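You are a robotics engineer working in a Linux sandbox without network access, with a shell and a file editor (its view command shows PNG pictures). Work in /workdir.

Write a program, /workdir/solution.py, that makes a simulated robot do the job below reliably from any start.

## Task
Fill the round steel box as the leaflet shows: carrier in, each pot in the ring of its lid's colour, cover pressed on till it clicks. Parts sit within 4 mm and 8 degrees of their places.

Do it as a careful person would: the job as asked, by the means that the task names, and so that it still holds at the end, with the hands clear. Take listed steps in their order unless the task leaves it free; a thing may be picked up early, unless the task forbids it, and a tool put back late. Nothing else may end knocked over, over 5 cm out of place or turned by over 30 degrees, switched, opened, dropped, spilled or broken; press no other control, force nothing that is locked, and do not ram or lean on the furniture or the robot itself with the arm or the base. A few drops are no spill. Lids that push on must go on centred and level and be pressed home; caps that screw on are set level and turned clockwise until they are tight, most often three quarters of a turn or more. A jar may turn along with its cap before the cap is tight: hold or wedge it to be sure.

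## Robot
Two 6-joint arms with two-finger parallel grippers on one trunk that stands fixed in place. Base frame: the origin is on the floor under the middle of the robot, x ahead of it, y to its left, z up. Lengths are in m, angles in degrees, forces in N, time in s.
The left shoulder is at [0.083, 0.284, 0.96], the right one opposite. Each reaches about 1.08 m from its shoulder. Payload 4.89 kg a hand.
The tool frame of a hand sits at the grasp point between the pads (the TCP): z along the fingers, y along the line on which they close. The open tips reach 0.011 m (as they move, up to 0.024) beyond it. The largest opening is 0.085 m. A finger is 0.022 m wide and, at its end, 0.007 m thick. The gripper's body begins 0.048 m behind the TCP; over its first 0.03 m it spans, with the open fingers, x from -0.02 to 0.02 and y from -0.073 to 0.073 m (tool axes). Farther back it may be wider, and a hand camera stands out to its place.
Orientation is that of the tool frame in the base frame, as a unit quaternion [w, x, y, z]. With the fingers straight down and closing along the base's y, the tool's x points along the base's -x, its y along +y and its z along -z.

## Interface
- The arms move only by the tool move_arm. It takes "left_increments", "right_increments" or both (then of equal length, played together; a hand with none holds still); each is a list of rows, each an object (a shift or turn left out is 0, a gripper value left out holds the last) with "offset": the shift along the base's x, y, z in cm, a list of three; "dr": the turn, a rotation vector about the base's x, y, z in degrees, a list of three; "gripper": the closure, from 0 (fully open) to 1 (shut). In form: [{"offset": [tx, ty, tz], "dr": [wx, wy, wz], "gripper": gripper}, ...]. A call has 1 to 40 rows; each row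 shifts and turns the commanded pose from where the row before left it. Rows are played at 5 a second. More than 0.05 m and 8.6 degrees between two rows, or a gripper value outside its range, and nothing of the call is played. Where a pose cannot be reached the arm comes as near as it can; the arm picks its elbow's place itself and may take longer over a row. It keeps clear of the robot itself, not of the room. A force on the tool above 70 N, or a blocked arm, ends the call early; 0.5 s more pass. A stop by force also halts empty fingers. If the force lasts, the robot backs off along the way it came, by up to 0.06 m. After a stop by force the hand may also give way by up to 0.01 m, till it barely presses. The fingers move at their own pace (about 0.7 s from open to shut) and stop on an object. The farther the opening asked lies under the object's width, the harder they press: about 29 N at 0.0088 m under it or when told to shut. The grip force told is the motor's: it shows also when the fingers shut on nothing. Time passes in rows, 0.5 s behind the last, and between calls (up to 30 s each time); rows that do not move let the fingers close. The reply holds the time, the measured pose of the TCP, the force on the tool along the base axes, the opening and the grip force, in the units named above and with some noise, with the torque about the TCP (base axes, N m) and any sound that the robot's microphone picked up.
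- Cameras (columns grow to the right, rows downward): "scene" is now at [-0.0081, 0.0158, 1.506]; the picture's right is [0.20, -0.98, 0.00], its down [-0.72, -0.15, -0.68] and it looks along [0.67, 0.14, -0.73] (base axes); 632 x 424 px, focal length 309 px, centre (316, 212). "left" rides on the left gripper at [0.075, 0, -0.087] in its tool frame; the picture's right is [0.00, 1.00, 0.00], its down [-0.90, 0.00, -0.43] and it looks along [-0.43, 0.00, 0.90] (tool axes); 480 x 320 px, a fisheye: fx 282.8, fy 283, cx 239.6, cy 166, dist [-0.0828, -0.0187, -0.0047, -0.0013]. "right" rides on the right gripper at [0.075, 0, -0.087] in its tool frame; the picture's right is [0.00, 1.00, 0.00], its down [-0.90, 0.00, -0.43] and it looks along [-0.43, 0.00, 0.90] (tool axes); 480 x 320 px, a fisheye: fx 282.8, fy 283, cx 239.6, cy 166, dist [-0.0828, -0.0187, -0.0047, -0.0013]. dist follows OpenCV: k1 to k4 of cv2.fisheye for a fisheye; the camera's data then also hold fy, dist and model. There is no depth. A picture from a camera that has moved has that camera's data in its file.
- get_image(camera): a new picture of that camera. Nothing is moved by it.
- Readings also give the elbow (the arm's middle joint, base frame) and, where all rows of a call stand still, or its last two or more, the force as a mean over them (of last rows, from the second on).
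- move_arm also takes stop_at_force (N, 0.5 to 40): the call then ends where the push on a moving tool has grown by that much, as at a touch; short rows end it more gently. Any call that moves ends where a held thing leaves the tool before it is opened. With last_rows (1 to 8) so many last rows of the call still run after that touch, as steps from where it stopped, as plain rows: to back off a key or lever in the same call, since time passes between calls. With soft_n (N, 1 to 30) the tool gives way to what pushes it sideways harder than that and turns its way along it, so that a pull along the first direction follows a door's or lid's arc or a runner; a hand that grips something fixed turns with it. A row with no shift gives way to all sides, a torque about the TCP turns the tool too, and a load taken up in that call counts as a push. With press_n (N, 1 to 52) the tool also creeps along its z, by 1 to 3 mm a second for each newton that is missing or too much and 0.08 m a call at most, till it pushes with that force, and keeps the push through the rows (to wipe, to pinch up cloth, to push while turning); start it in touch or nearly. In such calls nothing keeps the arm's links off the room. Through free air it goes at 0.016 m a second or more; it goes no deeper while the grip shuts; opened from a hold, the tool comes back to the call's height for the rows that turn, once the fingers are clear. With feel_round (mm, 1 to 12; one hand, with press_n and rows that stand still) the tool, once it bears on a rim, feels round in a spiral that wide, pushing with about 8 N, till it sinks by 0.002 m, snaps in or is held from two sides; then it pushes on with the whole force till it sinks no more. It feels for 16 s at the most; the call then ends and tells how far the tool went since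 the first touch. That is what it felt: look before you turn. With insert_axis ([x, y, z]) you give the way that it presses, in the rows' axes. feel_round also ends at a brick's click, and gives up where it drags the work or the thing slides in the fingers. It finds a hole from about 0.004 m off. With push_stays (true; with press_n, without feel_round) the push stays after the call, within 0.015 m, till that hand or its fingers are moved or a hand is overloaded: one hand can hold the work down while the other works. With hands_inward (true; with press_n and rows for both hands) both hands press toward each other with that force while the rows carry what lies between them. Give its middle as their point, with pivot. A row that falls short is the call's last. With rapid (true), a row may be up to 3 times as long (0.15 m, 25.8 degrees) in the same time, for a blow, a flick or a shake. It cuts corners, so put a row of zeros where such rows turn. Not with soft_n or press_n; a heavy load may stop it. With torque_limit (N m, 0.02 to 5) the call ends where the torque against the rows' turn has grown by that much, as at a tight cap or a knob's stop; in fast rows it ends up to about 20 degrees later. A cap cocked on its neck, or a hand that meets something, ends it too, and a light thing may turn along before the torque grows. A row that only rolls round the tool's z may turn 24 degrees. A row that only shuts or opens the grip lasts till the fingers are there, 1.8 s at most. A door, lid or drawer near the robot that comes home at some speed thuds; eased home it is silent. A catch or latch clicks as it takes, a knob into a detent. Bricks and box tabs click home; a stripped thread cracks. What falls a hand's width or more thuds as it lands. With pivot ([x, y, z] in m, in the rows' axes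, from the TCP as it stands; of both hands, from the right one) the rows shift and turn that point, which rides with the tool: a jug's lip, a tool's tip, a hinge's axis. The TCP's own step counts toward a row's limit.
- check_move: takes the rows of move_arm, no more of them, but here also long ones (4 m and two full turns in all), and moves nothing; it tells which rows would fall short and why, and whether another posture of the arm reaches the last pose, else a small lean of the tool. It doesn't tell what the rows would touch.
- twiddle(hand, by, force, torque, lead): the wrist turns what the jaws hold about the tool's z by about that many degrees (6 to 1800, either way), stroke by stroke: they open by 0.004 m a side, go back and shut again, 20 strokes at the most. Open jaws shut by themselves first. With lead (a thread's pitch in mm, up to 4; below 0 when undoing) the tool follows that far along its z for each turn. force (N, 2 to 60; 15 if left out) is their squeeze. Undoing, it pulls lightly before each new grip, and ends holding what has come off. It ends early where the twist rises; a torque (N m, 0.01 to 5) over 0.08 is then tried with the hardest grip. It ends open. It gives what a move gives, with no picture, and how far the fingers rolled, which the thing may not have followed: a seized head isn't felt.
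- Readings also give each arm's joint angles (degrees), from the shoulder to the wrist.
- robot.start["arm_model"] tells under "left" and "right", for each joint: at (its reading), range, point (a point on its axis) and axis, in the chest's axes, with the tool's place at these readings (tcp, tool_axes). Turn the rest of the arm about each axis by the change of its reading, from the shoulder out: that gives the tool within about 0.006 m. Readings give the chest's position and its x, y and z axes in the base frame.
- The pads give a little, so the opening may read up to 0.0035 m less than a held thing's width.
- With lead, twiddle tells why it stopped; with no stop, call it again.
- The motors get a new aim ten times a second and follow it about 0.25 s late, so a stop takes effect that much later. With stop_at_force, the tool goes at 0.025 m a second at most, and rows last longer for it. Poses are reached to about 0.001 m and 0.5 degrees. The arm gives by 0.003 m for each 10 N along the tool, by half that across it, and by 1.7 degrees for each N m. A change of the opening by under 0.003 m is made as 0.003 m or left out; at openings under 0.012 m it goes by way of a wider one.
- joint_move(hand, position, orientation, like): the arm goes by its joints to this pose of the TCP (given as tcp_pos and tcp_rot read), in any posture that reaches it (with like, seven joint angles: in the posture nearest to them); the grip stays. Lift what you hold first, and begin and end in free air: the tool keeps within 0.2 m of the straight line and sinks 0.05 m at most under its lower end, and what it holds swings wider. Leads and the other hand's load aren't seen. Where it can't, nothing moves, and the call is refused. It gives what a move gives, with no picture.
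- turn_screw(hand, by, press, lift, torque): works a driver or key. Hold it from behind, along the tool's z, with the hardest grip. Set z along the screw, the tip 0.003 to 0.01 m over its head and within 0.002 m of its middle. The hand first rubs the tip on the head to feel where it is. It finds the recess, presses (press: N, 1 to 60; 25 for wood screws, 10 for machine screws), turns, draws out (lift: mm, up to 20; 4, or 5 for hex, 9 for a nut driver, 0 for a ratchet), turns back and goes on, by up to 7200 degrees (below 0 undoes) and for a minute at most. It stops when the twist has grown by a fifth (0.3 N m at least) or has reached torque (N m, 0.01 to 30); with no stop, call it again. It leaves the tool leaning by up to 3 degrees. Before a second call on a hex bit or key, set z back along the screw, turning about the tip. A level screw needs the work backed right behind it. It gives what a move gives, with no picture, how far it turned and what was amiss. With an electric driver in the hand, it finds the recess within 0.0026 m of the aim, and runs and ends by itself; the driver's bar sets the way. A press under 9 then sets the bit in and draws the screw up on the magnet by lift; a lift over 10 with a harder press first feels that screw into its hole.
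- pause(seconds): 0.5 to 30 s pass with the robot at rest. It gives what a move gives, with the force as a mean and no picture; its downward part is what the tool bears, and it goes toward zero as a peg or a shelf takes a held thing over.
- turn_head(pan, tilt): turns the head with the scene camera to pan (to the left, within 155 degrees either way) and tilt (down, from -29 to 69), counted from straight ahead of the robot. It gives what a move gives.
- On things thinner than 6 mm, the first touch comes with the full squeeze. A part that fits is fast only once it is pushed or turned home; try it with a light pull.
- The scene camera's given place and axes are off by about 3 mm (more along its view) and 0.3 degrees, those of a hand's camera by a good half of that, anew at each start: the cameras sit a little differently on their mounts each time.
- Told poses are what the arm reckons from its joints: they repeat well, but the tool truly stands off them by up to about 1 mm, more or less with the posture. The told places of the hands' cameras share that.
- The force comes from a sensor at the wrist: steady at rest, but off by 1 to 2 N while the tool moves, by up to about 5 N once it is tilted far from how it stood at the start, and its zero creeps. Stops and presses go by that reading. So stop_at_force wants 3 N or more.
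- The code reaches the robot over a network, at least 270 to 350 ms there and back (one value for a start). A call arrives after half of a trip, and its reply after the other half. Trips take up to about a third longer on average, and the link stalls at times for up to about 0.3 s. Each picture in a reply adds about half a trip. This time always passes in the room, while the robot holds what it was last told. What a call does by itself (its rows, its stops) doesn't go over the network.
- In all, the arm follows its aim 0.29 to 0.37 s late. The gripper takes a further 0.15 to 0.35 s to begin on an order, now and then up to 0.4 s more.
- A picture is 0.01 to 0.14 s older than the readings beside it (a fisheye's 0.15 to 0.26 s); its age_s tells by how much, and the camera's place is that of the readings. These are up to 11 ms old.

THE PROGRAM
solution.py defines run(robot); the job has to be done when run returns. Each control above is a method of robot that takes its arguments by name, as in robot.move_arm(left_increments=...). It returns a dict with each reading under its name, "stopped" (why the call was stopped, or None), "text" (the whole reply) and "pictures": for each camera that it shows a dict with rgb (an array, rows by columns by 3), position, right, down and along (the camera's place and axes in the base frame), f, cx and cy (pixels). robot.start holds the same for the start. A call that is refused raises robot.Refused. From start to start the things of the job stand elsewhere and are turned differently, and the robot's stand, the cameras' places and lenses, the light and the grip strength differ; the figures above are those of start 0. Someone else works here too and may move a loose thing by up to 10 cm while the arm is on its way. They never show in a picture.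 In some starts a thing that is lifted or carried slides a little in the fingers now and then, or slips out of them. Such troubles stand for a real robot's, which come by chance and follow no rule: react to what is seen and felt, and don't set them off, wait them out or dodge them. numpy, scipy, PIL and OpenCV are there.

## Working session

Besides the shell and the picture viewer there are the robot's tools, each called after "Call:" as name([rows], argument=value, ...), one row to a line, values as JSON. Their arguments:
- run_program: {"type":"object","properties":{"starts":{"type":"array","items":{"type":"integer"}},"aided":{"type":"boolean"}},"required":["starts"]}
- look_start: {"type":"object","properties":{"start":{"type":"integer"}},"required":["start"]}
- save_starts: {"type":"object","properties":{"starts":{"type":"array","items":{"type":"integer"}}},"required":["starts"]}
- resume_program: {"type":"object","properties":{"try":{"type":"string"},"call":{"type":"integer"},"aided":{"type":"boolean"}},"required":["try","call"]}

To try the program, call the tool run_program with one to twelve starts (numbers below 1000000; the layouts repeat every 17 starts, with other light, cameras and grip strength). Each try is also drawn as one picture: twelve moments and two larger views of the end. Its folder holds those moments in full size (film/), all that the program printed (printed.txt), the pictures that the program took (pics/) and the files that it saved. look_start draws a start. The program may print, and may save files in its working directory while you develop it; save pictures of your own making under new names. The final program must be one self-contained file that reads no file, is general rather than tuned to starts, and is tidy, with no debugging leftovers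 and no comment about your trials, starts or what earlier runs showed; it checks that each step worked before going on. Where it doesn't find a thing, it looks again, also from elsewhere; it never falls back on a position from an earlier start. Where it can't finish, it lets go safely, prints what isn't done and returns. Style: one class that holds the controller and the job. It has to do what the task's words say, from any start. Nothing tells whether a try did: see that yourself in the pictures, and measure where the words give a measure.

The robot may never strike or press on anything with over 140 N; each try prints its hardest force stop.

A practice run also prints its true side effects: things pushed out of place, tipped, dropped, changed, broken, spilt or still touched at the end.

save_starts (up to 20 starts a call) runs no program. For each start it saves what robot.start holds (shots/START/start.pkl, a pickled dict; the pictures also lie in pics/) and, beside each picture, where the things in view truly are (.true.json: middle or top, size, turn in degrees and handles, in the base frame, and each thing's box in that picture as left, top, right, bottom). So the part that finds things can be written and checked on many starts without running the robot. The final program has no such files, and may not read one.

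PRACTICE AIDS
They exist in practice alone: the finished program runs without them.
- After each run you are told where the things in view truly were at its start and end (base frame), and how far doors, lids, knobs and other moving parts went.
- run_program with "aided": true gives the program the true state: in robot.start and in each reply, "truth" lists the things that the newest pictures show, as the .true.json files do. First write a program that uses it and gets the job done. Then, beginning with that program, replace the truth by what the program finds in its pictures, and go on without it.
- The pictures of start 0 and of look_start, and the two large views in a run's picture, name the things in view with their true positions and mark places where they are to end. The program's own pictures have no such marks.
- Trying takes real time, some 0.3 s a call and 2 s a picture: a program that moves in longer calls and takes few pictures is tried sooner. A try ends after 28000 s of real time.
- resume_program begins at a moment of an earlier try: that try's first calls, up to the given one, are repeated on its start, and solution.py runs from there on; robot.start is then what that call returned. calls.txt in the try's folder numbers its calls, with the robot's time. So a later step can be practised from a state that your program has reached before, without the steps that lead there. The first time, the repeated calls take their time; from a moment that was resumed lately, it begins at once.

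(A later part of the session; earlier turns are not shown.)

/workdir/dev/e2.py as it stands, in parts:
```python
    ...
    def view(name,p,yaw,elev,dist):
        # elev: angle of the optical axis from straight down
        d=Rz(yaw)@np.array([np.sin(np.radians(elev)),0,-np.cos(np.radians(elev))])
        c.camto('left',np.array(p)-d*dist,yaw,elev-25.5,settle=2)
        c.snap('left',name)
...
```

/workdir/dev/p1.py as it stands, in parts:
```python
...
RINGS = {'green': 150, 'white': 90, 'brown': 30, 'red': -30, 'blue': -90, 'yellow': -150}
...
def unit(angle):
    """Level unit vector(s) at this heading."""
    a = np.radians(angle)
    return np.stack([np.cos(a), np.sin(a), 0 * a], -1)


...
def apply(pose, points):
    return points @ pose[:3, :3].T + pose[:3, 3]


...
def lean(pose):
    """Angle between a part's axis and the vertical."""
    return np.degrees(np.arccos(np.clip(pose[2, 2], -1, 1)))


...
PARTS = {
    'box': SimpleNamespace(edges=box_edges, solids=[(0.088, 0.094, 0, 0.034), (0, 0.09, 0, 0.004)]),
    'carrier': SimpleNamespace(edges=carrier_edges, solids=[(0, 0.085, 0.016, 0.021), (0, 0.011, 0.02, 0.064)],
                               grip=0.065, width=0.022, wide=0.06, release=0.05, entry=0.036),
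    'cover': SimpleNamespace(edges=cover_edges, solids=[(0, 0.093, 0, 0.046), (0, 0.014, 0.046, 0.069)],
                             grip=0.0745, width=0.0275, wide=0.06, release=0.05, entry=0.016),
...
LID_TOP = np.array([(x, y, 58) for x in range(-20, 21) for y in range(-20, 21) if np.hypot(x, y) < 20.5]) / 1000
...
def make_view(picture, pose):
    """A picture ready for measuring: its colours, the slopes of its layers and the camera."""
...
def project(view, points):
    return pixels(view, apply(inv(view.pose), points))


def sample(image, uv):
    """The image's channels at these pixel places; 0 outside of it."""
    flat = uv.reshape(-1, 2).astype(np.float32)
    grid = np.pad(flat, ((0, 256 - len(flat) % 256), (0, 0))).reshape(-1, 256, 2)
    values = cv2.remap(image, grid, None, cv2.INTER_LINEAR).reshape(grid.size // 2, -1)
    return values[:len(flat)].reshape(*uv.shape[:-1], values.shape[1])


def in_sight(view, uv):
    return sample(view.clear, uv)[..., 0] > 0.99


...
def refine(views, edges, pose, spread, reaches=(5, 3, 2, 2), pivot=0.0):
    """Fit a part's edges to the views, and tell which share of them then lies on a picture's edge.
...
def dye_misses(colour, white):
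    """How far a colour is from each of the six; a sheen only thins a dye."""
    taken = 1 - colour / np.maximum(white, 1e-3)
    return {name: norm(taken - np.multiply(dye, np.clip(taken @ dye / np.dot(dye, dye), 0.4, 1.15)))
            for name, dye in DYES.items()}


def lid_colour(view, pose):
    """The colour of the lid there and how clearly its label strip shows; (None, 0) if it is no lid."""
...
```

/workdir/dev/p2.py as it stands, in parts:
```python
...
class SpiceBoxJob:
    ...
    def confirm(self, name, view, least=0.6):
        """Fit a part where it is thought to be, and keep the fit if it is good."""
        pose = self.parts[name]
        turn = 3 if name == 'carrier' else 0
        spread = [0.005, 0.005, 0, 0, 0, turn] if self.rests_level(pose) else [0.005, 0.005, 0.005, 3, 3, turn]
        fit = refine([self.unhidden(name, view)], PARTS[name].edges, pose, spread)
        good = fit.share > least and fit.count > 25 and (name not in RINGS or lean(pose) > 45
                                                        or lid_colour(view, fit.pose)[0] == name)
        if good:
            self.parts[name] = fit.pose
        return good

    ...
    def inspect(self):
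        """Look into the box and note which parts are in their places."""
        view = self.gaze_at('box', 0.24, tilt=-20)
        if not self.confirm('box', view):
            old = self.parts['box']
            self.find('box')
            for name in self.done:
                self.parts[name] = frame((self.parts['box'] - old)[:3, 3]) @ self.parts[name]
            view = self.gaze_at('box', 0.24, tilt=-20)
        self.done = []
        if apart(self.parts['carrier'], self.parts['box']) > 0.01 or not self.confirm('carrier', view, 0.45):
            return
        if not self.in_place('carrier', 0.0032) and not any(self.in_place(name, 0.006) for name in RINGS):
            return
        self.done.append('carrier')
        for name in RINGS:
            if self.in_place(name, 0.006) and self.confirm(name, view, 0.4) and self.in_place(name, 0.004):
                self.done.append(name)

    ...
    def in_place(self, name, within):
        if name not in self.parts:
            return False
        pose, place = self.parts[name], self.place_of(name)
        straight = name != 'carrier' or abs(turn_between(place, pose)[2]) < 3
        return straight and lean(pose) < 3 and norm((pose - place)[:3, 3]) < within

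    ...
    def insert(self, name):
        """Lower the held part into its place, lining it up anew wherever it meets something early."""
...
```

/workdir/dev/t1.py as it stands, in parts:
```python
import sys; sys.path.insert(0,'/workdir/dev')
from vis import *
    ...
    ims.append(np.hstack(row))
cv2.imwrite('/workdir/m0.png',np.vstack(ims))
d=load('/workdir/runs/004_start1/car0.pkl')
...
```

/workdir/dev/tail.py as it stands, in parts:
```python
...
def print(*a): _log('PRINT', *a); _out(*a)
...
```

```bash
cd /workdir; cat dev/p2.py | tail -n +331; cat dev/tail.py; cat dev/build.sh
```

```text
        fine = arm.reachable & posture(hand, above[-1]).reachable & (gap > 0.001)
        costs = (np.degrees(np.arccos(np.clip(-tools[..., 2, 2], -1, 1))) + 2500 * np.maximum(0.008 - gap, 0)
                 + 0.06 * np.abs(wrap(arm.yaw - self.back)))
        return np.where(fine, costs, np.inf), arm.yaw

    def plan_to(self, name, goal, tilts):
        """The easiest way for one hand to take a part and put it at goal; None if there is none."""
        part, pose, local = PARTS[name], self.parts[name], grasps(name, tilts)
        options = []
        for hand in HANDS:
            pick, pick_yaw = self.grasp_costs(hand, name, pose, local, part.wide)
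            place, place_yaw = self.grasp_costs(hand, name, goal, local, part.release)
            if hand == self.hand and apart(self.aim[hand], pose) < 0.04:
                turns = norm(turn_between(self.aim[hand], (pose @ local).reshape(-1, 4, 4)), axis=1)
                pick -= 6 * (turns.reshape(pick.shape) < 6)
            costs = pick[:, :, None] + place[:, None] + 0.05 * np.abs(pick_yaw[:, :, None] - place_yaw[:, None])
            costs += 15 * (hand != self.hand) + 15 * (hand not in self.mounts)
            if name == 'carrier':
                costs += np.where(np.eye(local.shape[1]), 0, np.inf)
            for tilt, i, j in np.transpose(np.unravel_index(np.argsort(costs, None)[:400], costs.shape)):
                if np.isfinite(costs[tilt, i, j]):
                    options.append((costs[tilt, i, j], hand, pose @ local[tilt, i], goal @ local[tilt, j]))
        height = self.clear_height(pose, goal, part.solids[0][1], name) + 0.02
        for _, hand, pick, place in sorted(options, key=lambda option: option[0]):
            over = raised(place, height - goal[2, 3])
            lifted = frame((over[2, 3] - pick[2, 3]) * way_out(pick)) @ pick
            if self.way_is_free(hand, lifted, over, name):
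                return SimpleNamespace(hand=hand, pick=pick, lifted=lifted, over=over, place=place, goal=goal, aside=False)
        return None

    def free_places(self, name):
        """Places on the table that parts have left and that are free now, the roomiest first."""
        def room(place):
            others = [apart(place, pose) - PARTS[other].solids[0][1] for other, pose in self.parts.items() if other != name]
            depth = place[:3, 3] @ unit(self.back)
            return min(others + [depth - self.depths[0], self.depths[1] - depth]) - PARTS[name].solids[0][1]

        return sorted((place for place in self.vacated if room(place) > 0.005), key=room, reverse=True)

    def plan(self, name):
        """A way to the part's place, or else to a free place on the table from which to go on."""
        upright = lean(self.parts[name]) < 25
        tilts = np.arange(-45, 21, 5) if upright else np.arange(-70, 71, 5)
        plan = self.plan_to(name, self.place_of(name), tilts) if upright else None
        for place in [] if plan else self.free_places(name):
            plan = self.plan_to(name, place, tilts) if not upright or apart(place, self.parts[name]) > 0.03 else None
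            if plan:
                plan.aside = True
                break
        if not plan:
            raise RuntimeError(f'no hand can take {name} where it is')
        return plan

    # ------------------------------------------------------------ handling

    def approach(self, name):
        """Hover over a part until a fresh look and the plan for it agree."""
        seen = False
        for _ in range(8):
            if name not in self.parts:
                self.find(name)
            plan = self.plan(name)
            if plan.hand not in self.mounts:
                self.calibrate(plan.hand, 'box')
                continue
            hover, aim = frame(HOVER * way_out(plan.pick)) @ plan.pick, self.aim[plan.hand]
            if seen and norm((hover - aim)[:3, 3]) < 0.02 and norm(turn_between(aim, hover)) < 12:
                return plan
            self.travel(plan.hand, hover, PARTS[name].wide)
            view = self.look()
            centre = self.parts[name][:3, 3]
            seen = name in self.note_pots(view, centre, 0.13) or self.confirm(name, view, 0.7)
            if not seen and not self.spot(name, view, centre, 0.12, 0.7):
                self.find(name)
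        raise RuntimeError(f'{name} could not be approached')

    def take(self, name, plan):
        """Go down round a part, see that it is still there, grip it and note how it lies in the fingers."""
        part, planned = PARTS[name], self.parts[name]
        self.move(frame(0.035 * way_out(plan.pick)) @ plan.pick, opening=part.wide)
        if self.move(plan.pick, step=0.004, stop_at=5):
            raise RuntimeError(f'the fingers met something on the way to {name}')
        if not self.confirm(name, self.look(), 0.5) or apart(planned, self.parts[name]) > 0.004:
            raise RuntimeError(f'{name} is not between the fingers')
        self.grip(0)
        if abs(self.opening() - part.width) > 0.004:
            self.grip(part.wide)
            raise RuntimeError(f'{name} was not gripped as meant')
        self.held = SimpleNamespace(name=name, edges=part.edges)
        view = self.look()
        pose = refine([view], part.edges, self.parts[name], [0.003, 0.003, 0, 0, 0, name == 'carrier']).pose
        if name in RINGS and lean(pose) < 45:
            letters = lettering(view, pose)
            self.held.edges = lambda eye: pot_edges(eye) + [letters]
        self.held.pose = inv(view.tool) @ pose
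        self.held.share = refine([view], self.held.edges, pose, [0.001] * 3).share
        if self.rests_level(pose) and apart(pose, self.parts['box']) > 0.1:
            self.vacated.append(pose)

    def check_hold(self, view):
        """Measure anew how the held part lies in the fingers, for it may have slid."""
        held = self.held
        expected, pivot = view.tool @ held.pose, PARTS[held.name].grip - 0.01
        tilt, turn = (0.05, 0.5) if held.name in RINGS else (1, held.name == 'carrier')
        fit = refine([view], held.edges, expected, [0.003] * 3 + [tilt, tilt, turn], pivot=pivot)
        if fit.share < 0.88 * held.share:
            guesses = [raised(expected, -drop) for drop in np.arange(-0.006, 0.022, 0.003)]
            slid = best_fit(view, held.edges, guesses, 0.007, 0.0007, [0.003] * 3 + [tilt, tilt, turn], pivot=pivot)
            swung = refine([view], held.edges, slid.pose, [0.003] * 3 + [3, 3, turn], (9, 7, 5, 3, 2, 2), pivot)
            fit = max([fit, slid] + [swung] * int(swung.share > slid.share + 0.08), key=lambda fit: fit.share)
        if fit.share < 0.6 * held.share:
            raise RuntimeError(f'it is not clear how {held.name} lies in the fingers')
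        held.pose = inv(view.tool) @ fit.pose
        self.parts[held.name] = fit.pose

    def line_up(self, name):
        """Look at the held part and its place; gives the tool pose that puts the one on the other."""
        view = self.look()
        self.check_hold(view)
        if name == 'carrier':
            fit = refine([self.unhidden('box', view)], box_edges, self.parts['box'], [0.0003, 0.0003], (3, 2))
            there = fit.count < 12 or fit.share > 0.3
        else:
            there = (name in RINGS and self.confirm('carrier', view, 0.5)) or self.confirm('box', view, 0.4)
        if not there:
            raise RuntimeError('the box is not where it was')
        goal = self.place_of(name)
        if name != 'carrier':
            goal = frame(goal[:3, 3], levelled(self.parts[name])[:3, :3])
        lag = (view.tool - self.aim[self.hand])[:3, 3]
        return frame(-lag) @ goal @ inv(self.held.pose)

    def insert(self, name):
        """Lower the held part into its place, lining it up anew wherever it meets something early."""
        entry = PARTS[name].entry
        target = self.line_up(name)
        for _ in range(5):
            above = raised(target, max(entry, (self.aim[self.hand] - target)[2, 3]))
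            if apart(above, self.aim[self.hand]) > 0.0015:
                self.move(above, step=0.01)
            self.move(raised(target, entry), step=0.005, stop_at=5)
            target, before = self.line_up(name), target
            if norm((target - before)[:3, 3]) > 0.002:
                continue
            self.move(raised(target, entry))
            if not self.move(raised(target, 0.004), step=0.002, stop_at=4):
                self.move(raised(target, -0.005), step=0.001, stop_at=4)
            if abs((self.tool(self.hand) - target)[2, 3] - 0.001) < 0.0025:
                return
            self.check_hold(self.look())
            if self.in_place(name, 0.0045):
                return
            self.move(raised(self.aim[self.hand], 0.008), step=0.004)
            target = self.line_up(name)
        raise RuntimeError(f'{name} does not go into its place')

    def press_home(self):
        """Press the held cover straight down till it clicks."""
        self.clicked = False
        for force in (20, 32):
            start = self.aim[self.hand]
            if not self.move(raised(start, -0.024), step=0.001, stop_at=force):
                self.move(start, step=0.005, stop_at=40)
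            if self.clicked:
                return
        raise RuntimeError('the cover does not click')

    def set_down(self, target):
        """Lower the held part till it stands, and let go."""
        name = self.held.name
        if not self.move(raised(target, 0.014), step=0.004, stop_at=4):
            self.move(raised(target, -0.012), step=0.0012, stop_at=4)
        self.parts[name] = self.tool(self.hand) @ self.held.pose
        self.let_go()

    def let_go(self):
        name, self.held = self.held.name, None
        self.grip(PARTS[name].release)
        self.withdraw()

    def fit_part(self, name):
        """One try at bringing a part to its place."""
        plan = self.approach(name)
        start = self.parts[name]
        self.take(name, plan)
        try:
            self.move(plan.lifted, step=0.02)
            self.move(plan.over, step=0.025)
            if plan.aside:
                self.set_down(plan.place)
                self.parts[name] = plan.goal
                return
            self.insert(name)
            if name == 'cover':
                self.press_home()
            self.parts[name] = self.place_of(name)
            self.let_go()
        finally:
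            if self.held:
                self.move(raised(self.aim[self.hand], max(0, (plan.over - self.aim[self.hand])[2, 3])), step=0.01)
                self.move(plan.lifted, step=0.025)
                self.set_down(plan.pick)
                self.parts[name] = start

    def cover_is_on(self):
        if not self.clicked or not self.in_place('cover', 0.01):
            return False
        return self.confirm('cover', self.gaze_at('box', 0.25, tilt=-20), 0.45) and self.in_place('cover', 0.004)

    def next_part(self, tries):
        """The first part that is not in yet and may go in now; one that gave trouble waits for the others."""
        if 'carrier' not in self.done:
            waiting = ['carrier']
        else:
            waiting = [name for name in RINGS if name not in self.done] or ['cover']
        waiting = [name for name in waiting if name not in self.done and tries[name] < 8]
        return min(waiting, key=lambda name: tries[name] // 4, default=None)

    def work(self):
        for self.hand in reversed(HANDS):
            self.park()
        self.scan_room()
        self.calibrate('left', 'carrier')
        for point, turn in list(self.lookouts(None))[:2]:
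            self.note_pots(self.gaze(point, 0.32, turn), point, 0.26)
        self.find('box')
        tries = dict.fromkeys(PARTS, 0)
        while name := self.next_part(tries):
            tries[name] += 1
            try:
                self.fit_part(name)
            except RuntimeError as trouble:
                print(f'Trouble: {trouble}.')
                self.withdraw()
            if name == 'cover' and self.cover_is_on():
                self.done.append(name)
            else:
                self.inspect()

    def run(self):
        for step in (self.work, self.park):
            try:
                step()
            except (RuntimeError, self.robot.Refused) as trouble:
                print(f'Stopped: {trouble}.')
        missing = [name for name in ('carrier', *RINGS, 'cover') if name not in self.done]
        print(f'Not done: {", ".join(missing)}.' if missing else 'The box is filled and its cover is on.')


def run(robot):
    SpiceBoxJob(robot).run()


# ======== dev harness
import pickle as _pk, time as _time, traceback as _tb
np.set_printoptions(precision=4, suppress=True, linewidth=200)
_out = print
def _log(*a): open('log.txt', 'a').write(' '.join(map(str, a)) + '\n')
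def print(*a): _log('PRINT', *a); _out(*a)
_S = SimpleNamespace(truth={}, n=0, depth=0, job=None, fits=[])
_NAME = {'white': 'cashew pot', 'brown': 'almond pot', 'red': 'saffron pot', 'blue': 'cardamom pot', 'yellow': 'turmeric pot', 'green': 'pistachio pot', 'box': 'round steel box', 'carrier': 'pot carrier', 'cover': 'clear cover'}
_H = {'box': 0.017, 'carrier': 0.032, 'cover': 0.0345}
class _Proxy:
    def __init__(s, r): s.r = r; s.start = r.start; s.Refused = r.Refused
    def __getattr__(s, k):
        def f(**kw):
            rep = getattr(s.r, k)(**kw); j = _S.job
            for x in rep.get('truth') or []:
                o = _S.truth.get(x['name'])
                if o and x['name'] in _NAME.values() and not (j.held and _NAME[j.held.name] == x['name']) and (np.abs(np.subtract(x['centre'], o['centre'])).max() > 0.0021 or abs(x['tilt'] - o['tilt']) > 1):
                    _log('  ' * _S.depth, 'TRUTH', x['name'], o['centre'], '->', x['centre'], x['yaw'], x['tilt'])
                _S.truth[x['name']] = x
            if k == 'move_arm':
                h = j.hand
                _log('  ' * _S.depth, f"{rep['time']:.1f}", h[0], len(kw[h + '_increments']), kw.get('stop_at_force', ''), rep[h + '_tcp_pos'], 'F', rep[h + '_force'], 'w', rep[h + '_grip_width'], (rep['stopped'] or '')[:75], rep.get('heard') or '', 'SHORT' if 'reach' in rep['text'] else '')
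            if k == 'get_image': _S.n += 1; _S.pic = rep['pictures'][kw['camera']]
            return rep
        return f
def _err(j, name):
    if name not in j.parts or _NAME[name] not in _S.truth: return ''
    t = _S.truth[_NAME[name]]; p = j.parts[name]
    return f"err {np.round((apply(p, _H.get(name, 0.029) * UP) - t['centre']) * 1000, 1)} lean {lean(p):.1f}/{t['tilt']}"
def _wrap(k):
    f = getattr(SpiceBoxJob, k)
    def g(j, *a, **kw):
        names = [x for x in a if isinstance(x, str)]
        if k == 'check_hold': names = [j.held.name]
        short = k in ('confirm', 'check_hold', 'look', 'spot', 'note_pots', 'plan')
        if not short: _log('  ' * _S.depth, '>', k, *names)
        _S.depth += 1; _S.fits = []; t0 = _time.process_time()
        try: r = f(j, *a, **kw)
        except Exception as e:
            _S.depth -= 1; _log('  ' * _S.depth, '!', k, *names, repr(e), _S.fits[-3:]); raise
        _S.depth -= 1
        if k == 'look':
            _pk.dump({'pic': _S.pic, 'pose': r.pose, 'tool': r.tool, 'clear': r.clear > 0, 'truth': dict(_S.truth), 'parts': dict(j.parts), 'table': j.table, 'done': list(j.done), 'held': j.held and j.held.name, 'back': j.back, 'depths': j.depths}, open(f'v{_S.n:03d}.pkl', 'wb'))
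            _log('  ' * _S.depth, 'look', _S.n)
        elif k == 'plan':
            e = lambda T: np.round(Rotation.from_matrix(T[:3, :3] * [-1, 1, -1]).as_euler('ZYX', degrees=True) * [1, -1, 1]).astype(int)
            _log('  ' * _S.depth, 'plan', *names, r.hand, e(r.pick), e(r.place), 'ASIDE' * r.aside, f'{_time.process_time() - t0:.1f}s')
        elif k == 'calibrate': _log('  ' * _S.depth, 'CAL', j.mounts[a[0]][:3, 3] * 1000, round(j.table, 4), _S.fits[-1:], _err(j, a[1]), j.back, j.depths)
        elif k == 'inspect': _log('  ' * _S.depth, 'DONE', j.done)
        elif short: _log('  ' * _S.depth, k, *names, r, _S.fits[-3:] if k != 'note_pots' else '', _err(j, names[0]) if names else '', f'{_time.process_time() - t0:.1f}s')
        return r
    setattr(SpiceBoxJob, k, g)
for _k in 'look confirm check_hold spot note_pots plan find calibrate inspect approach take insert press_home set_down let_go fit_part cover_is_on scan_room'.split(): _wrap(_k)
_refine = refine
def refine(*a, **kw):
    r = _refine(*a, **kw); _S.fits.append((round(float(r.share), 2), r.count)); return r
def run(robot):
    j = _S.job = SpiceBoxJob(_Proxy(robot))
    if 'HOOK' in globals(): HOOK(j)
    try: j.run()
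    except Exception: _log(_tb.format_exc()); raise
#!/bin/bash
cd /workdir; cat dev/p1.py dev/p2.py > dev/main.py; cat dev/main.py dev/tail.py "$@" > solution.py; python -c "import solution"
```

```bash
cd /workdir; ls runs/009_start8 | head -30; sed -n 1,190p runs/009_start8/log.txt | cut -c1-190
```

```text
calls.txt
film
film.png
log.txt
pics
printed.txt
solution.py
v002.pkl
v003.pkl
v004.pkl
v005.pkl
v006.pkl
v007.pkl
v008.pkl
v009.pkl
v010.pkl
v011.pkl
v012.pkl
v013.pkl
v014.pkl
v015.pkl
v016.pkl
v017.pkl
v018.pkl
v019.pkl
v020.pkl
v021.pkl
v022.pkl
v023.pkl
v024.pkl
 3.2 r 12  [0.3803, -0.4195, 1.0495] F [-0.1, -1.0, 0.8] w 0.0851   
 5.8 l 8  [0.3797, 0.4198, 1.0502] F [1.0, 0.2, -0.2] w 0.0851   
 > scan_room
   spot carrier True [(0.64, 246), (0.65, 246), (0.53, 246)] err [-2.7  3.1  0. ] lean 0.0/0 0.9s
   spot box True [(0.9, 180), (0.43, 180), (0.32, 180)] err [-4.8  3.7  0. ] lean 0.0/0 0.3s
   spot cover True [(0.61, 195), (0.36, 196), (0.36, 193)] err [-5.8  4.4  0.5] lean 0.0/0 0.4s
 > calibrate left carrier
   11.1 l 10  [0.6091, 0.3433, 0.8674] F [0.0, 0.3, 0.4] w 0.0851   
   look 2
   spot carrier True [(0.86, 287), (0.51, 286), (0.99, 287)] err [ 0.9 -2.2  0. ] lean 0.0/0 0.2s
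   15.5 l 14  [0.6353, 0.3381, 0.8674] F [-0.6, -0.2, 0.5] w 0.0851   
   look 3
   spot carrier True [(0.86, 288), (0.51, 288), (0.97, 288)] err [3.2 1.4 0. ] lean 0.0/0 0.1s
   24.8 l 38  [0.5985, 0.3274, 0.8605] F [0.5, -1.3, 0.9] w 0.0851   
   look 4
   spot carrier True [(0.86, 276), (0.41, 277), (0.99, 276)] err [-0.7  4.2  0. ] lean 0.0/0 0.2s
   29.2 l 14  [0.61, 0.3672, 0.8668] F [-0.5, -0.5, 0.1] w 0.0851   
   look 5
   spot carrier True [(0.83, 286), (0.43, 286), (0.95, 286)] err [-3.2  0.4  0. ] lean 0.0/0 0.2s
 CAL [ 2.691   1.8137 -0.0431] 0.7401 [(0.98, 1137)] err [0.1 1.  0.1] lean 0.0/0 45.5 (np.float64(0.4235129543179674), np.float64(0.8375129543179676))
 33.8 l 14  [0.536, 0.1836, 0.9496] F [0.7, -0.1, 0.5] w 0.0851   
 look 6
 note_pots ['yellow', 'white', 'green', 'red']   0.4s
 37.8 l 11  [0.7651, -0.041, 0.95] F [0.1, 0.1, 0.6] w 0.0851   
 look 7
 note_pots ['red', 'blue', 'green', 'yellow', 'brown']   0.3s
 > find box
   41.3 l 8  [0.7628, 0.1853, 0.9502] F [-0.1, -0.8, 0.3] w 0.0851   
   look 8
   spot box True [(0.93, 180), (0.62, 156), (0.35, 149)] err [0.8 0.9 0.1] lean 0.0/0 0.1s
   43.6 l 4  [0.7878, 0.2006, 0.8781] F [-0.5, -0.2, 0.3] w 0.0851   
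   look 9
   spot box True [(0.94, 165)] err [0.9 0.8 0.1] lean 0.0/0 0.0s
 > fit_part carrier
   > approach carrier
     plan carrier left [65  0  0] [45  0  0]  0.2s
     46.9 l 8  [0.6233, 0.3519, 0.8744] F [0.6, -0.3, -0.2] w 0.0604   
     look 10
     note_pots []   0.2s
     confirm carrier True [(1.0, 266)] err [0.3 0.7 0.1] lean 0.0/0 0.0s
     plan carrier left [65  0  0] [45  0  0]  0.2s
   > take carrier
     49.1 l 2  [0.6228, 0.3521, 0.8407] F [0.3, -0.8, 0.6] w 0.0604   
     52.2 l 10 5 [0.6232, 0.3519, 0.805] F [-0.4, -0.6, 0.7] w 0.0604   
     look 11
     confirm carrier True [(1.0, 256)] err [-0.   0.8  0.1] lean 0.0/0 0.0s
     54.8 l 1  [0.6232, 0.3519, 0.8051] F [-0.7, -0.7, 2.3] w 0.0217   
     look 12
   57.2 l 4  [0.6228, 0.3521, 0.8592] F [0.1, -0.2, -0.5] w 0.0217   
   60.1 l 10  [0.7876, 0.2005, 0.859] F [0.1, -0.1, -0.1] w 0.0217   
   > insert carrier
     look 13
     check_hold carrier None [(0.98, 220)] err [0.5 0.5 0.2] lean 0.1/0 0.0s
     62.4 l 4 5 [0.7884, 0.201, 0.8444] F [0.7, -0.8, 0.3] w 0.0217   
     look 14
     check_hold carrier None [(0.97, 220)] err [0.1 0.7 0.8] lean 0.0/0 0.0s
     64.3 l 2  [0.7884, 0.201, 0.8444] F [0.5, -0.8, 0.0] w 0.0217   
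     68.7 l 17 4 [0.7883, 0.2009, 0.8128] F [0.0, -0.4, 0.2] w 0.0217   
     71.2 l 11 4 [0.7882, 0.2012, 0.8091] F [-0.2, -0.8, 1.6] w 0.0217 stopped in row 8 (left hand): the force on the tool changed by as much as w  
   > let_go
     73.0 l 1  [0.7882, 0.2012, 0.8091] F [-0.1, -0.5, 0.7] w 0.0503   
     74.8 l 4  [0.7885, 0.201, 0.8652] F [-0.1, -0.5, -0.6] w 0.0503   
 > inspect
   76.5 l 4  [0.8, 0.2135, 0.8973] F [0.1, 0.5, 0.5] w 0.0851   
   look 15
   confirm box True [(0.89, 174)] err [0.4 0.7 0.1] lean 0.0/0 0.0s
   confirm carrier True [(0.99, 288)] err [-0.2  0.7 -0.1] lean 0.0/0 0.0s
 DONE ['carrier']
 > fit_part green
   > approach green
     plan green left [85  0  0] [85  0  0]  0.2s
     79.8 l 8  [0.6993, -0.0046, 0.8633] F [0.2, 0.3, 0.4] w 0.0684   
     look 16
     note_pots ['green', 'blue', 'red']   0.2s
     plan green left [85  0  0] [85  0  0]  0.2s
   > take green
     82.0 l 2  [0.6989, -0.005, 0.8287] F [-0.1, -0.1, 0.9] w 0.0684   
     85.0 l 10 5 [0.699, -0.0049, 0.7941] F [-0.8, 0.1, 1.3] w 0.0684   
     look 17
     confirm green False [(0.91, 84)] err [0.5 0.2 0.1] lean 0.0/0 0.0s
   ! take green RuntimeError('green is not between the fingers') [(0.91, 84)]
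 ! fit_part green RuntimeError('green is not between the fingers') [(0.91, 84)]
PRINT Trouble: green is not between the fingers.
 87.4 l 5  [0.6988, -0.0053, 0.8655] F [0.0, -0.4, -0.4] w 0.0684   
 > inspect
   90.0 l 8  [0.8001, 0.2135, 0.8964] F [0.2, 0.0, 0.1] w 0.0851   
   look 18
   confirm box True [(0.92, 174)] err [0.8 0.8 0.1] lean 0.0/0 0.0s
   confirm carrier True [(0.99, 288)] err [ 0.1  0.7 -0.1] lean 0.0/0 0.0s
 DONE ['carrier']
 > fit_part green
   > approach green
     plan green left [85  0  0] [85  0  0]  0.2s
     93.3 l 8  [0.6991, -0.0058, 0.8639] F [0.1, -0.1, 0.4] w 0.0684   
     look 19
     note_pots ['green', 'blue', 'red']   0.2s
     plan green left [85  0  0] [85  0  0]  0.2s
   > take green
     95.6 l 2  [0.6993, -0.0044, 0.8292] F [-0.4, -0.4, 0.5] w 0.0684   
     98.5 l 10 5 [0.6994, -0.0047, 0.7938] F [0.2, -0.2, 0.3] w 0.0684   
     look 20
     confirm green False [(0.88, 83)] err [0.8 0.4 0.1] lean 0.0/0 0.0s
   ! take green RuntimeError('green is not between the fingers') [(0.88, 83)]
 ! fit_part green RuntimeError('green is not between the fingers') [(0.88, 83)]
PRINT Trouble: green is not between the fingers.
 101.0 l 5  [0.6997, -0.0044, 0.8653] F [0.3, -0.4, 0.4] w 0.0684   
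 > inspect
   103.6 l 8  [0.8003, 0.2136, 0.8966] F [0.2, 0.4, 0.3] w 0.0851   
   look 21
   confirm box True [(0.88, 174)] err [0.8 0.9 0.1] lean 0.0/0 0.0s
   confirm carrier True [(0.99, 288)] err [ 0.1  0.9 -0.1] lean 0.0/0 0.0s
 DONE ['carrier']
 > fit_part green
   > approach green
     plan green left [85  0  0] [85  0  0]  0.2s
     106.9 l 8  [0.6991, -0.0054, 0.8649] F [0.1, 0.5, 0.3] w 0.0684   
     look 22
     note_pots ['green', 'blue', 'red']   0.2s
     plan green left [85  0  0] [85  0  0]  0.2s
   > take green
     109.4 l 3  [0.7001, -0.0047, 0.829] F [-0.7, 0.2, 0.4] w 0.0684   
     112.3 l 10 5 [0.7001, -0.0049, 0.7936] F [0.6, -0.8, 0.7] w 0.0684   
     look 23
     confirm green False [(0.91, 82)] err [0.7 0.8 0.1] lean 0.0/0 0.0s
   ! take green RuntimeError('green is not between the fingers') [(0.91, 82)]
 ! fit_part green RuntimeError('green is not between the fingers') [(0.91, 82)]
PRINT Trouble: green is not between the fingers.
 114.9 l 5  [0.6999, -0.0049, 0.8652] F [0.3, 0.3, 0.0] w 0.0684   
 > inspect
   117.4 l 8  [0.7997, 0.2135, 0.8966] F [0.4, -0.4, -0.2] w 0.0851   
   look 24
   confirm box True [(0.86, 173)] err [0.7 0.7 0.1] lean 0.0/0 0.0s
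   confirm carrier True [(1.0, 288)] err [ 0.   0.7 -0.1] lean 0.0/0 0.0s
 DONE ['carrier']
 > fit_part green
   > approach green
     plan green left [85  0  0] [85  0  0]  0.2s
     120.8 l 8  [0.6998, -0.0046, 0.8645] F [-0.2, 0.0, -0.1] w 0.0684   
     look 25
     note_pots ['green', 'red', 'blue']   0.2s
     plan green left [85  0  0] [85  0  0]  0.2s
   > take green
     123.4 l 3  [0.6999, -0.0046, 0.8294] F [-0.2, -1.1, 0.4] w 0.0684   
     126.4 l 10 5 [0.6995, -0.0046, 0.7942] F [0.1, -0.2, 0.3] w 0.0684   
     look 26
     confirm green False [(0.92, 83)] err [0.7 0.3 0.1] lean 0.0/0 0.0s
   ! take green RuntimeError('green is not between the fingers') [(0.92, 83)]
 ! fit_part green RuntimeError('green is not between the fingers') [(0.92, 83)]
PRINT Trouble: green is not between the fingers.
 128.8 l 5  [0.6993, -0.0054, 0.8649] F [0.2, -0.8, 0.8] w 0.0684   
 > inspect
   131.4 l 8  [0.8, 0.2133, 0.8963] F [-0.2, -0.6, 0.4] w 0.0851   
   look 27
   confirm box True [(0.94, 173)] err [0.7 0.7 0.1] lean 0.0/0 0.0s
   confirm carrier True [(0.99, 288)] err [ 0.1  0.6 -0.1] lean 0.0/0 0.0s
 DONE ['carrier']
 > fit_part white
   > approach white
     plan white left [45  0  0] [45  0  0]  0.2s
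     135.4 l 11  [0.4747, 0.2644, 0.8644] F [0.2, -0.1, 0.2] w 0.0684   
     look 28
     note_pots ['white']   0.2s
     plan white left [45  0  0] [45  0  0]  0.2s
   > take white
     137.8 l 3  [0.4742, 0.2642, 0.8295] F [0.1, -0.2, 0.7] w 0.0684   
     140.8 l 10 5 [0.4746, 0.2642, 0.7945] F [-0.1, -0.7, 1.0] w 0.0684   
     look 29
     confirm white False [(0.86, 82)] err [0.2 0.4 0.1] lean 0.0/0 0.0s
   ! take white RuntimeError('white is not between the fingers') [(0.86, 82)]
 ! fit_part white RuntimeError('white is not between the fingers') [(0.86, 82)]
PRINT Trouble: white is not between the fingers.
 143.3 l 5  [0.474, 0.264, 0.865] F [-0.6, -0.2, 0.1] w 0.0684   
 > inspect
   146.5 l 11  [0.7998, 0.2134, 0.8968] F [-0.6, 0.0, 0.5] w 0.0851   
   look 30
   confirm box True [(0.9, 175)] err [0.8 0.9 0.1] lean 0.0/0 0.0s
   confirm carrier True [(1.0, 288)] err [ 0.1  0.9 -0.1] lean 0.0/0 0.0s
 DONE ['carrier']
 > fit_part white
   > approach white
     plan white left [45  0  0] [45  0  0]  0.2s
     150.4 l 11  [0.4739, 0.264, 0.8642] F [0.0, -0.7, 0.7] w 0.0684   
     look 31
     note_pots ['white']   0.2s
     plan white left [45  0  0] [45  0  0]  0.2s
   > take white
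     152.9 l 3  [0.4746, 0.264, 0.8291] F [0.7, -0.5, 1.4] w 0.0684   
     155.9 l 10 5 [0.4748, 0.264, 0.7939] F [0.3, -1.1, 0.7] w 0.0684   
     look 32
     confirm white False [(0.86, 81)] err [0.4 0.3 0.1] lean 0.0/0 0.0s
```

```bash
cd /workdir; cat > dev/d3.py <<'EOF'
import sys, pickle, glob, os
sys.path.insert(0, '/workdir/dev')
import numpy as np, cv2
np.set_printoptions(precision=3, suppress=True, linewidth=200)
from p1 import *
NAME = {'white': 'cashew pot', 'brown': 'almond pot', 'red': 'saffron pot', 'blue': 'cardamom pot', 'yellow': 'turmeric pot', 'green': 'pistachio pot', 'box': 'round steel box', 'carrier': 'pot carrier', 'cover': 'clear cover'}
def load(f):
    d = pickle.load(open(f, 'rb'))
    v = make_view(d['pic'], d['pose']); v.tool = d['tool']; v.clear = d['clear'].astype(np.float32)
    return v, d
def draw(v, d, items=(), scale=2, label=''):
    im = cv2.resize(np.ascontiguousarray(d['pic']['rgb'][..., ::-1]), None, fx=scale, fy=scale, interpolation=cv2.INTER_CUBIC)
    for edges, pose, col in items:
        for c in edges(apply(inv(pose), v.pose[:3, 3])):
            uv = project(v, apply(pose, c.points))
            if not len(uv): continue
            for p, s in zip(uv, in_sight(v, uv)):
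                if s: cv2.circle(im, tuple(np.round((p + .5) * scale - .5).astype(int)), 1, col, -1)
    cv2.putText(im, label, (5, 18), 0, 0.6, (0, 255, 255), 2)
    return im
def tile(ims, cols, out):
    while len(ims) % cols: ims = ims + [0 * ims[0]]
    cv2.imwrite(out, np.vstack([np.hstack(ims[i:i + cols]) for i in range(0, len(ims), cols)]))
if __name__ == '__main__':
    run, cols, scale = sys.argv[1], int(sys.argv[2]), float(sys.argv[3])
    ims = []
    for n in sys.argv[4:]:
        v, d = load(glob.glob(f'/workdir/runs/{run}*/v{int(n):03d}.pkl')[0])
        ims.append(draw(v, d, [(PARTS[k].edges, p, (255, 0, 255)) for k, p in d['parts'].items()] if os.environ.get('O') else [], scale, n))
    tile(ims, cols, '/workdir/m0.png')
EOF
python dev/d3.py 009_start8 2 1.4 17 29 16 28
cat > /tmp/t.py <<'EOF'
import sys; sys.path.insert(0,'/workdir/dev')
from d3 import *
for n,name in ((17,'green'),(29,'white')):
    v,d=load(f'/workdir/runs/009_start8/v{n:03d}.pkl')
    pose=refine([v],pot_edges,d['parts'][name],[.005,.005]).pose
    uv = project(v, apply(pose, LID_TOP)); print(in_sight(v,uv).mean())
    print(lid_colour(v,pose))
EOF
python /tmp/t.py
```

```text
1.0
(None, 0)
1.0
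(None, 0)
```

View /workdir/m0.png

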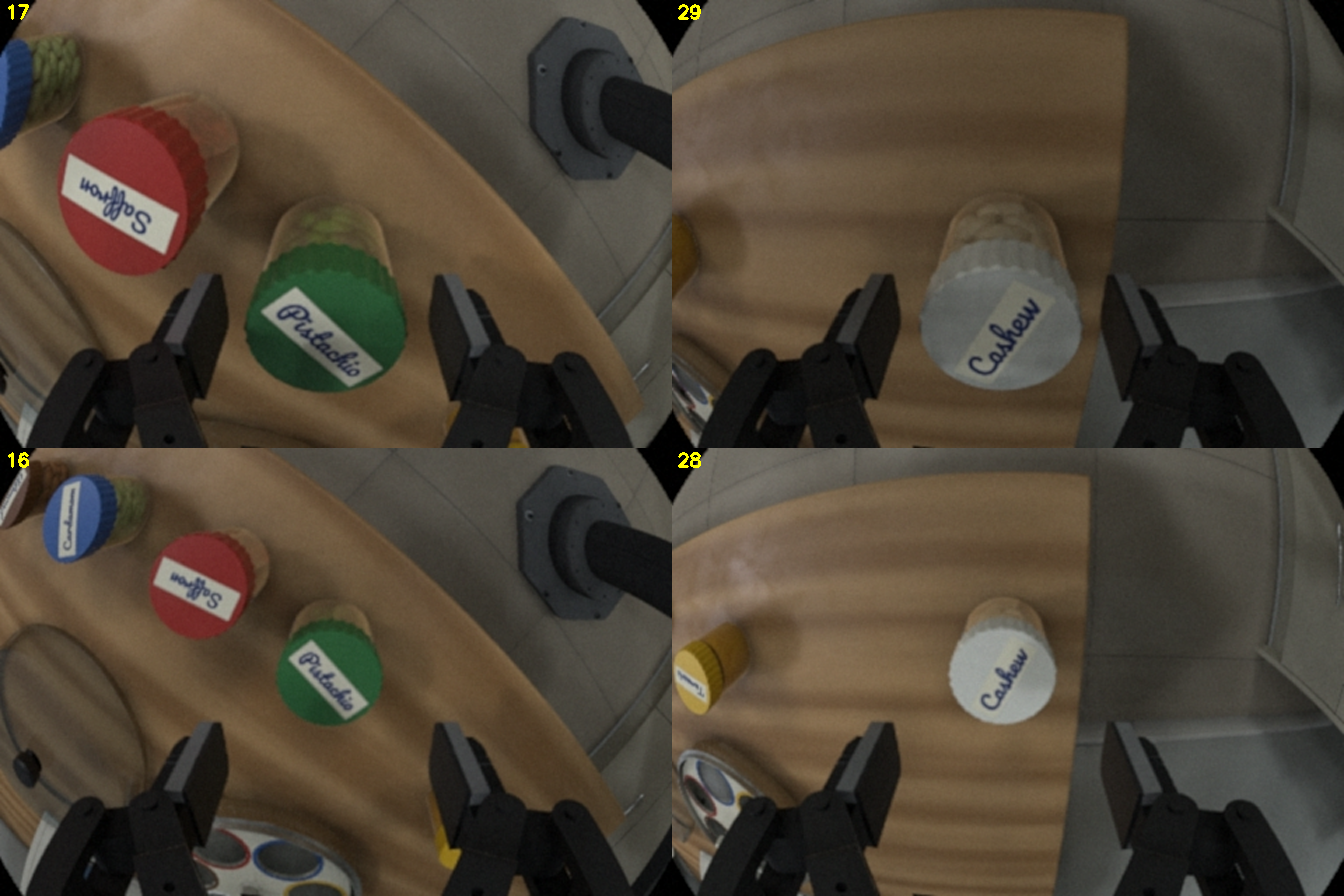

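```bash
cd /workdir; cat > /tmp/t.py <<'EOF'
import sys; sys.path.insert(0,'/workdir/dev')
from d3 import *
def lc(view, pose):
    uv = project(view, apply(pose, LID_TOP))
    seen = in_sight(view, uv)
    points, rgb = LID_TOP[seen], sample(view.rgb, uv[seen])
    strips = []
    for angle in range(0, 180, 10):
        across, along = np.abs(points @ unit(angle)), np.abs(points @ unit(angle + 90))
        lid, label = rgb[across > 0.0095], rgb[(across < 0.0055) & (along < 0.018)]
        colour = np.median(lid, 0)
        plain, marked = (norm(patch - colour, axis=1).mean() / (norm(colour) + 1e-3) for patch in (lid, label))
        strips.append((marked, plain, colour, label))
    marked, plain, colour, label = max(strips, key=lambda strip: strip[0] - strip[1])
    paper = label[label.min(1) >= np.percentile(label.min(1), 75)].mean(0)
    name, miss = min(dye_misses(colour, paper).items(), key=lambda item: item[1])
    print(name, round(miss,3), round(marked,3), round(plain,3), paper, colour)
for n,name in ((17,'green'),(16,'green'),(29,'white'),(28,'white')):
    v,d=load(f'/workdir/runs/009_start8/v{n:03d}.pkl')
    pose=refine([v],pot_edges,d['parts'][name],[.005,.005]).pose
    lc(v,pose)
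EOF
python /tmp/t.py; grep -n "fit_part blue" runs/009_start8/log.txt; awk '/> fit_part blue/{f=1} f{print; n++} n>45{exit}' runs/009_start8/log.txt | cut -c1-170
```

```text
green 0.077 1.448 0.182 [1.264 1.283 1.191] [0.269 0.516 0.317]
green 0.006 1.178 0.084 [1.541 1.555 1.442] [0.389 0.797 0.473]
blue 0.121 0.228 0.038 [1.234 1.243 1.145] [0.976 0.998 0.958]
white 0.003 0.193 0.028 [1.443 1.463 1.373] [1.38  1.418 1.377]
421: > fit_part blue
 > fit_part blue
   > approach blue
     plan blue left [20 10  0] [45 10  0]  0.2s
     314.5 l 11  [0.8159, -0.1037, 0.8638] F [-0.1, -0.5, 1.4] w 0.0684   
     look 64
     note_pots ['blue', 'red', 'green']   0.2s
     plan blue left [20 10  0] [45 10  0]  0.2s
   > take blue
     316.7 l 2  [0.8169, -0.1034, 0.8295] F [-0.4, -0.8, 1.7] w 0.0684   
     319.9 l 10 5 [0.8169, -0.1032, 0.7941] F [0.0, -1.2, 2.0] w 0.0684   
     look 65
     confirm blue True [(0.95, 84)] err [0.3 0.6 0.1] lean 0.0/0 0.0s
     322.6 l 1  [0.817, -0.1032, 0.7944] F [-0.3, -1.1, 2.1] w 0.0467   
     look 66
   325.0 l 5  [0.8169, -0.1032, 0.872] F [0.1, -0.8, 0.3] w 0.0464   
   328.4 l 12  [0.7459, 0.1598, 0.8719] F [0.3, -1.2, 0.2] w 0.0464   
   > insert blue
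     look 67
     check_hold blue None [(0.91, 158)] err [0.5 0.3 0.1] lean 0.4/0 0.0s
     confirm carrier True [(0.99, 121)] err [ 0.3  0.7 -0.1] lean 0.0/0 0.0s
     330.2 l 2  [0.7478, 0.16, 0.8724] F [-0.1, -0.9, 0.4] w 0.0464   
     333.2 l 10 5 [0.7484, 0.1597, 0.8284] F [0.1, -0.8, 0.3] w 0.0464   
     look 68
     check_hold blue None [(0.97, 158)] err [ 0.5 -0.2  0.6] lean 0.2/0 0.0s
     confirm carrier True [(0.95, 126)] err [ 0.3  0.8 -0.1] lean 0.0/0 0.0s
     335.0 l 2  [0.7469, 0.1605, 0.8272] F [1.0, -1.2, 0.1] w 0.0464   
     338.6 l 13 4 [0.7474, 0.1604, 0.8035] F [-0.5, -1.0, 0.7] w 0.0464   
     341.0 l 11 4 [0.7476, 0.1603, 0.8] F [-0.3, -1.0, 1.6] w 0.0464 stopped in row 8 (left hand): the force on the tool changed by as much as w  
   > let_go
     342.6 l 1  [0.7476, 0.1602, 0.8001] F [-0.2, -0.8, 1.1] w 0.0553   
     344.6 l 5  [0.7473, 0.1602, 0.8656] F [0.4, -1.5, 0.7] w 0.0553   
 > inspect
   346.7 l 6  [0.7994, 0.2133, 0.8968] F [0.0, 0.5, 0.9] w 0.0851   
   look 69
   confirm box True [(0.87, 171)] err [1.1 0.8 0.1] lean 0.0/0 0.0s
   confirm carrier True [(1.0, 258)] err [ 0.5  0.8 -0.1] lean 0.0/0 0.0s
   confirm blue True [(0.81, 53)] err [ 1.4  0.8 -0.1] lean 0.0/0 0.0s
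 DONE ['carrier', 'blue']
 > fit_part yellow
   > approach yellow
     plan yellow left [45  0  0] [-40   0   0]  0.2s
     349.8 l 7  [0.6184, 0.1246, 0.8647] F [0.5, -0.3, 0.9] w 0.0684   
     look 70
     note_pots ['yellow', 'green']   0.1s
     plan yellow left [45  0  0] [-40   0   0]  0.2s
   > take yellow
```

```bash
cd /workdir; python - <<'EOF'
s=open('dev/p2.py').read()
s=s.replace("""        good = fit.share > least and fit.count > 25 and (name not in RINGS or lean(pose) > 45
                                                        or lid_colour(view, fit.pose)[0] == name)
""","""        good = fit.share > least and fit.count > 25
""")
s=s.replace("""            if self.in_place(name, 0.006) and self.confirm(name, view, 0.4) and self.in_place(name, 0.004):
""","""            if (self.in_place(name, 0.006) and self.confirm(name, view, 0.4) and self.in_place(name, 0.004)
                    and lid_colour(view, self.parts[name])[0] == name):
""")
open('dev/p2.py','w').write(s)
EOF
dev/build.sh
```

```text
(no output)
```

Call:
run_program(starts=[8,1], aided=true)

```text
start 8: the program ran to its end; ended at 333 s after 173 calls; force stops 0; side effects: none; picture: runs/010_start8/film.png
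truly, at the start (base frame, m): round steel box middle [0.787, 0.2, 0.757], turned -45.0 degrees; pot carrier middle [0.623, 0.351, 0.772], turned -25.0 degrees; almond pot middle [0.882, -0.146, 0.769], turned 35.0 degrees; cashew pot middle [0.474, 0.264, 0.769], turned -163.0 degrees; pistachio pot middle [0.699, -0.005, 0.769], turned 124.0 degrees; turmeric pot middle [0.618, 0.123, 0.769], turned -69.0 degrees; cardamom pot middle [0.818, -0.103, 0.769], turned -100.0 degrees; saffron pot middle [0.751, -0.053, 0.769], turned -34.0 degrees; clear cover middle [0.935, 0.047, 0.774], turned -47.0 degrees; red gift box left front ear middle [1.01, -0.297, 0.741], turned to -0.0 degrees (shut 90.0, open 0.0); red gift box left inner wall middle [1.012, -0.173, 0.741], turned to 0.0 degrees (shut 90.0, open 0.0)
truly, at the end (base frame, m): round steel box middle [0.787, 0.2, 0.757], turned -45.0 degrees; pot carrier middle [0.787, 0.201, 0.776], turned -44.0 degrees; almond pot middle [0.841, 0.187, 0.773], turned 46.0 degrees; cashew pot middle [0.827, 0.24, 0.773], turned 177.0 degrees; pistachio pot middle [0.772, 0.254, 0.773], turned 129.0 degrees; turmeric pot middle [0.733, 0.215, 0.773], turned -57.0 degrees; cardamom pot middle [0.749, 0.161, 0.773], turned -95.0 degrees; saffron pot middle [0.802, 0.147, 0.773], turned -3.0 degrees; clear cover middle [0.787, 0.2, 0.802], turned -7.0 degrees
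truly, parts that move: red gift box left front ear turns from 90 (shut) to 0 (open) degrees: -0 at the start, -0 to -0 on the way, -0 at the end; red gift box left inner wall turns from 90 (shut) to 0 (open) degrees: 0 at the start, 0 to 0 on the way, 0 at the end; red gift box left wall top turns from 90 (shut) to 0 (open) degrees: 0 at the start, 0 to 0 on the way, 0 at the end; red gift box left outer wall turns from 90 (shut) to 0 (open) degrees: -0 at the start, -0 to -0 on the way, -0 at the end; red gift box left back ear turns from 90 (shut) to 0 (open) degrees: 0 at the start, 0 to 0 on the way, 0 at the end; red gift box front wall turns from 90 (shut) to 0 (open) degrees: 0 at the start, 0 to 0 on the way, 0 at the end; red gift box left lid wing turns from 90 (shut) to 0 (open) degrees: 0 at the start, 0 to 0 on the way, 0 at the end
The box is filled and its cover is on.

start 1: the program ran to its end; ended at 339 s after 176 calls; force stops 0; side effects: none; picture: runs/010_start1/film.png
truly, at the start (base frame, m): round steel box middle [0.681, 0.165, 0.757], turned -45.0 degrees; pot carrier middle [0.527, 0.313, 0.772], turned -24.0 degrees; almond pot middle [0.558, -0.025, 0.769], turned -76.0 degrees; cashew pot middle [0.374, 0.237, 0.769], turned 8.0 degrees; pistachio pot middle [0.637, 0.009, 0.769], turned -140.0 degrees; turmeric pot middle [0.453, 0.096, 0.769], turned -103.0 degrees; cardamom pot middle [0.672, -0.08, 0.769], turned 6.0 degrees; saffron pot middle [0.327, 0.163, 0.769], turned -9.0 degrees; clear cover middle [0.823, -0.006, 0.774], turned -45.0 degrees; leaflet middle [0.833, 0.344, 0.873], turned -44.0 degrees; red gift box left front ear middle [0.904, -0.333, 0.741], turned to -0.0 degrees (shut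 90.0, open 0.0); red gift box left inner wall middle [0.906, -0.209, 0.741], turned to 0.0 degrees (shut 90.0, open 0.0); red gift box left wall top middle [0.932, -0.235, 0.741], turned to 0.0 degrees (shut 90.0, open 0.0); red gift box left outer wall middle [0.958, -0.261, 0.741], turned to -0.0 degrees (shut 90.0, open 0.0); red gift box front wall middle [0.981, -0.412, 0.741], turned to 0.0 degrees (shut 90.0, open 0.0)
truly, at the end (base frame, m): round steel box middle [0.681, 0.165, 0.757], turned -45.0 degrees; pot carrier middle [0.681, 0.164, 0.776], turned -45.0 degrees; almond pot middle [0.736, 0.15, 0.773], turned -161.0 degrees; cashew pot middle [0.721, 0.204, 0.773], turned -17.0 degrees; pistachio pot middle [0.666, 0.219, 0.773], turned -104.0 degrees; turmeric pot middle [0.627, 0.179, 0.773], turned -93.0 degrees; cardamom pot middle [0.642, 0.125, 0.773], turned -19.0 degrees; saffron pot middle [0.696, 0.11, 0.773], turned 22.0 degrees; clear cover middle [0.681, 0.165, 0.802], turned -45.0 degrees
truly, parts that move: red gift box left front ear turns from 90 (shut) to 0 (open) degrees: -0 at the start, -0 to -0 on the way, -0 at the end; red gift box left inner wall turns from 90 (shut) to 0 (open) degrees: 0 at the start, 0 to 0 on the way, 0 at the end; red gift box left wall top turns from 90 (shut) to 0 (open) degrees: 0 at the start, 0 to 0 on the way, 0 at the end; red gift box left outer wall turns from 90 (shut) to 0 (open) degrees: -0 at the start, -0 to -0 on the way, -0 at the end; red gift box front wall turns from 90 (shut) to 0 (open) degrees: 0 at the start, 0 to 0 on the way, 0 at the end; red gift box left back ear turns from 90 (shut) to 0 (open) degrees: 0 at the start, 0 to 0 on the way, 0 at the end; red gift box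 left lid wing turns from 90 (shut) to 0 (open) degrees: 0 at the start, 0 to 0 on the way, 0 at the end
The box is filled and its cover is on.
```

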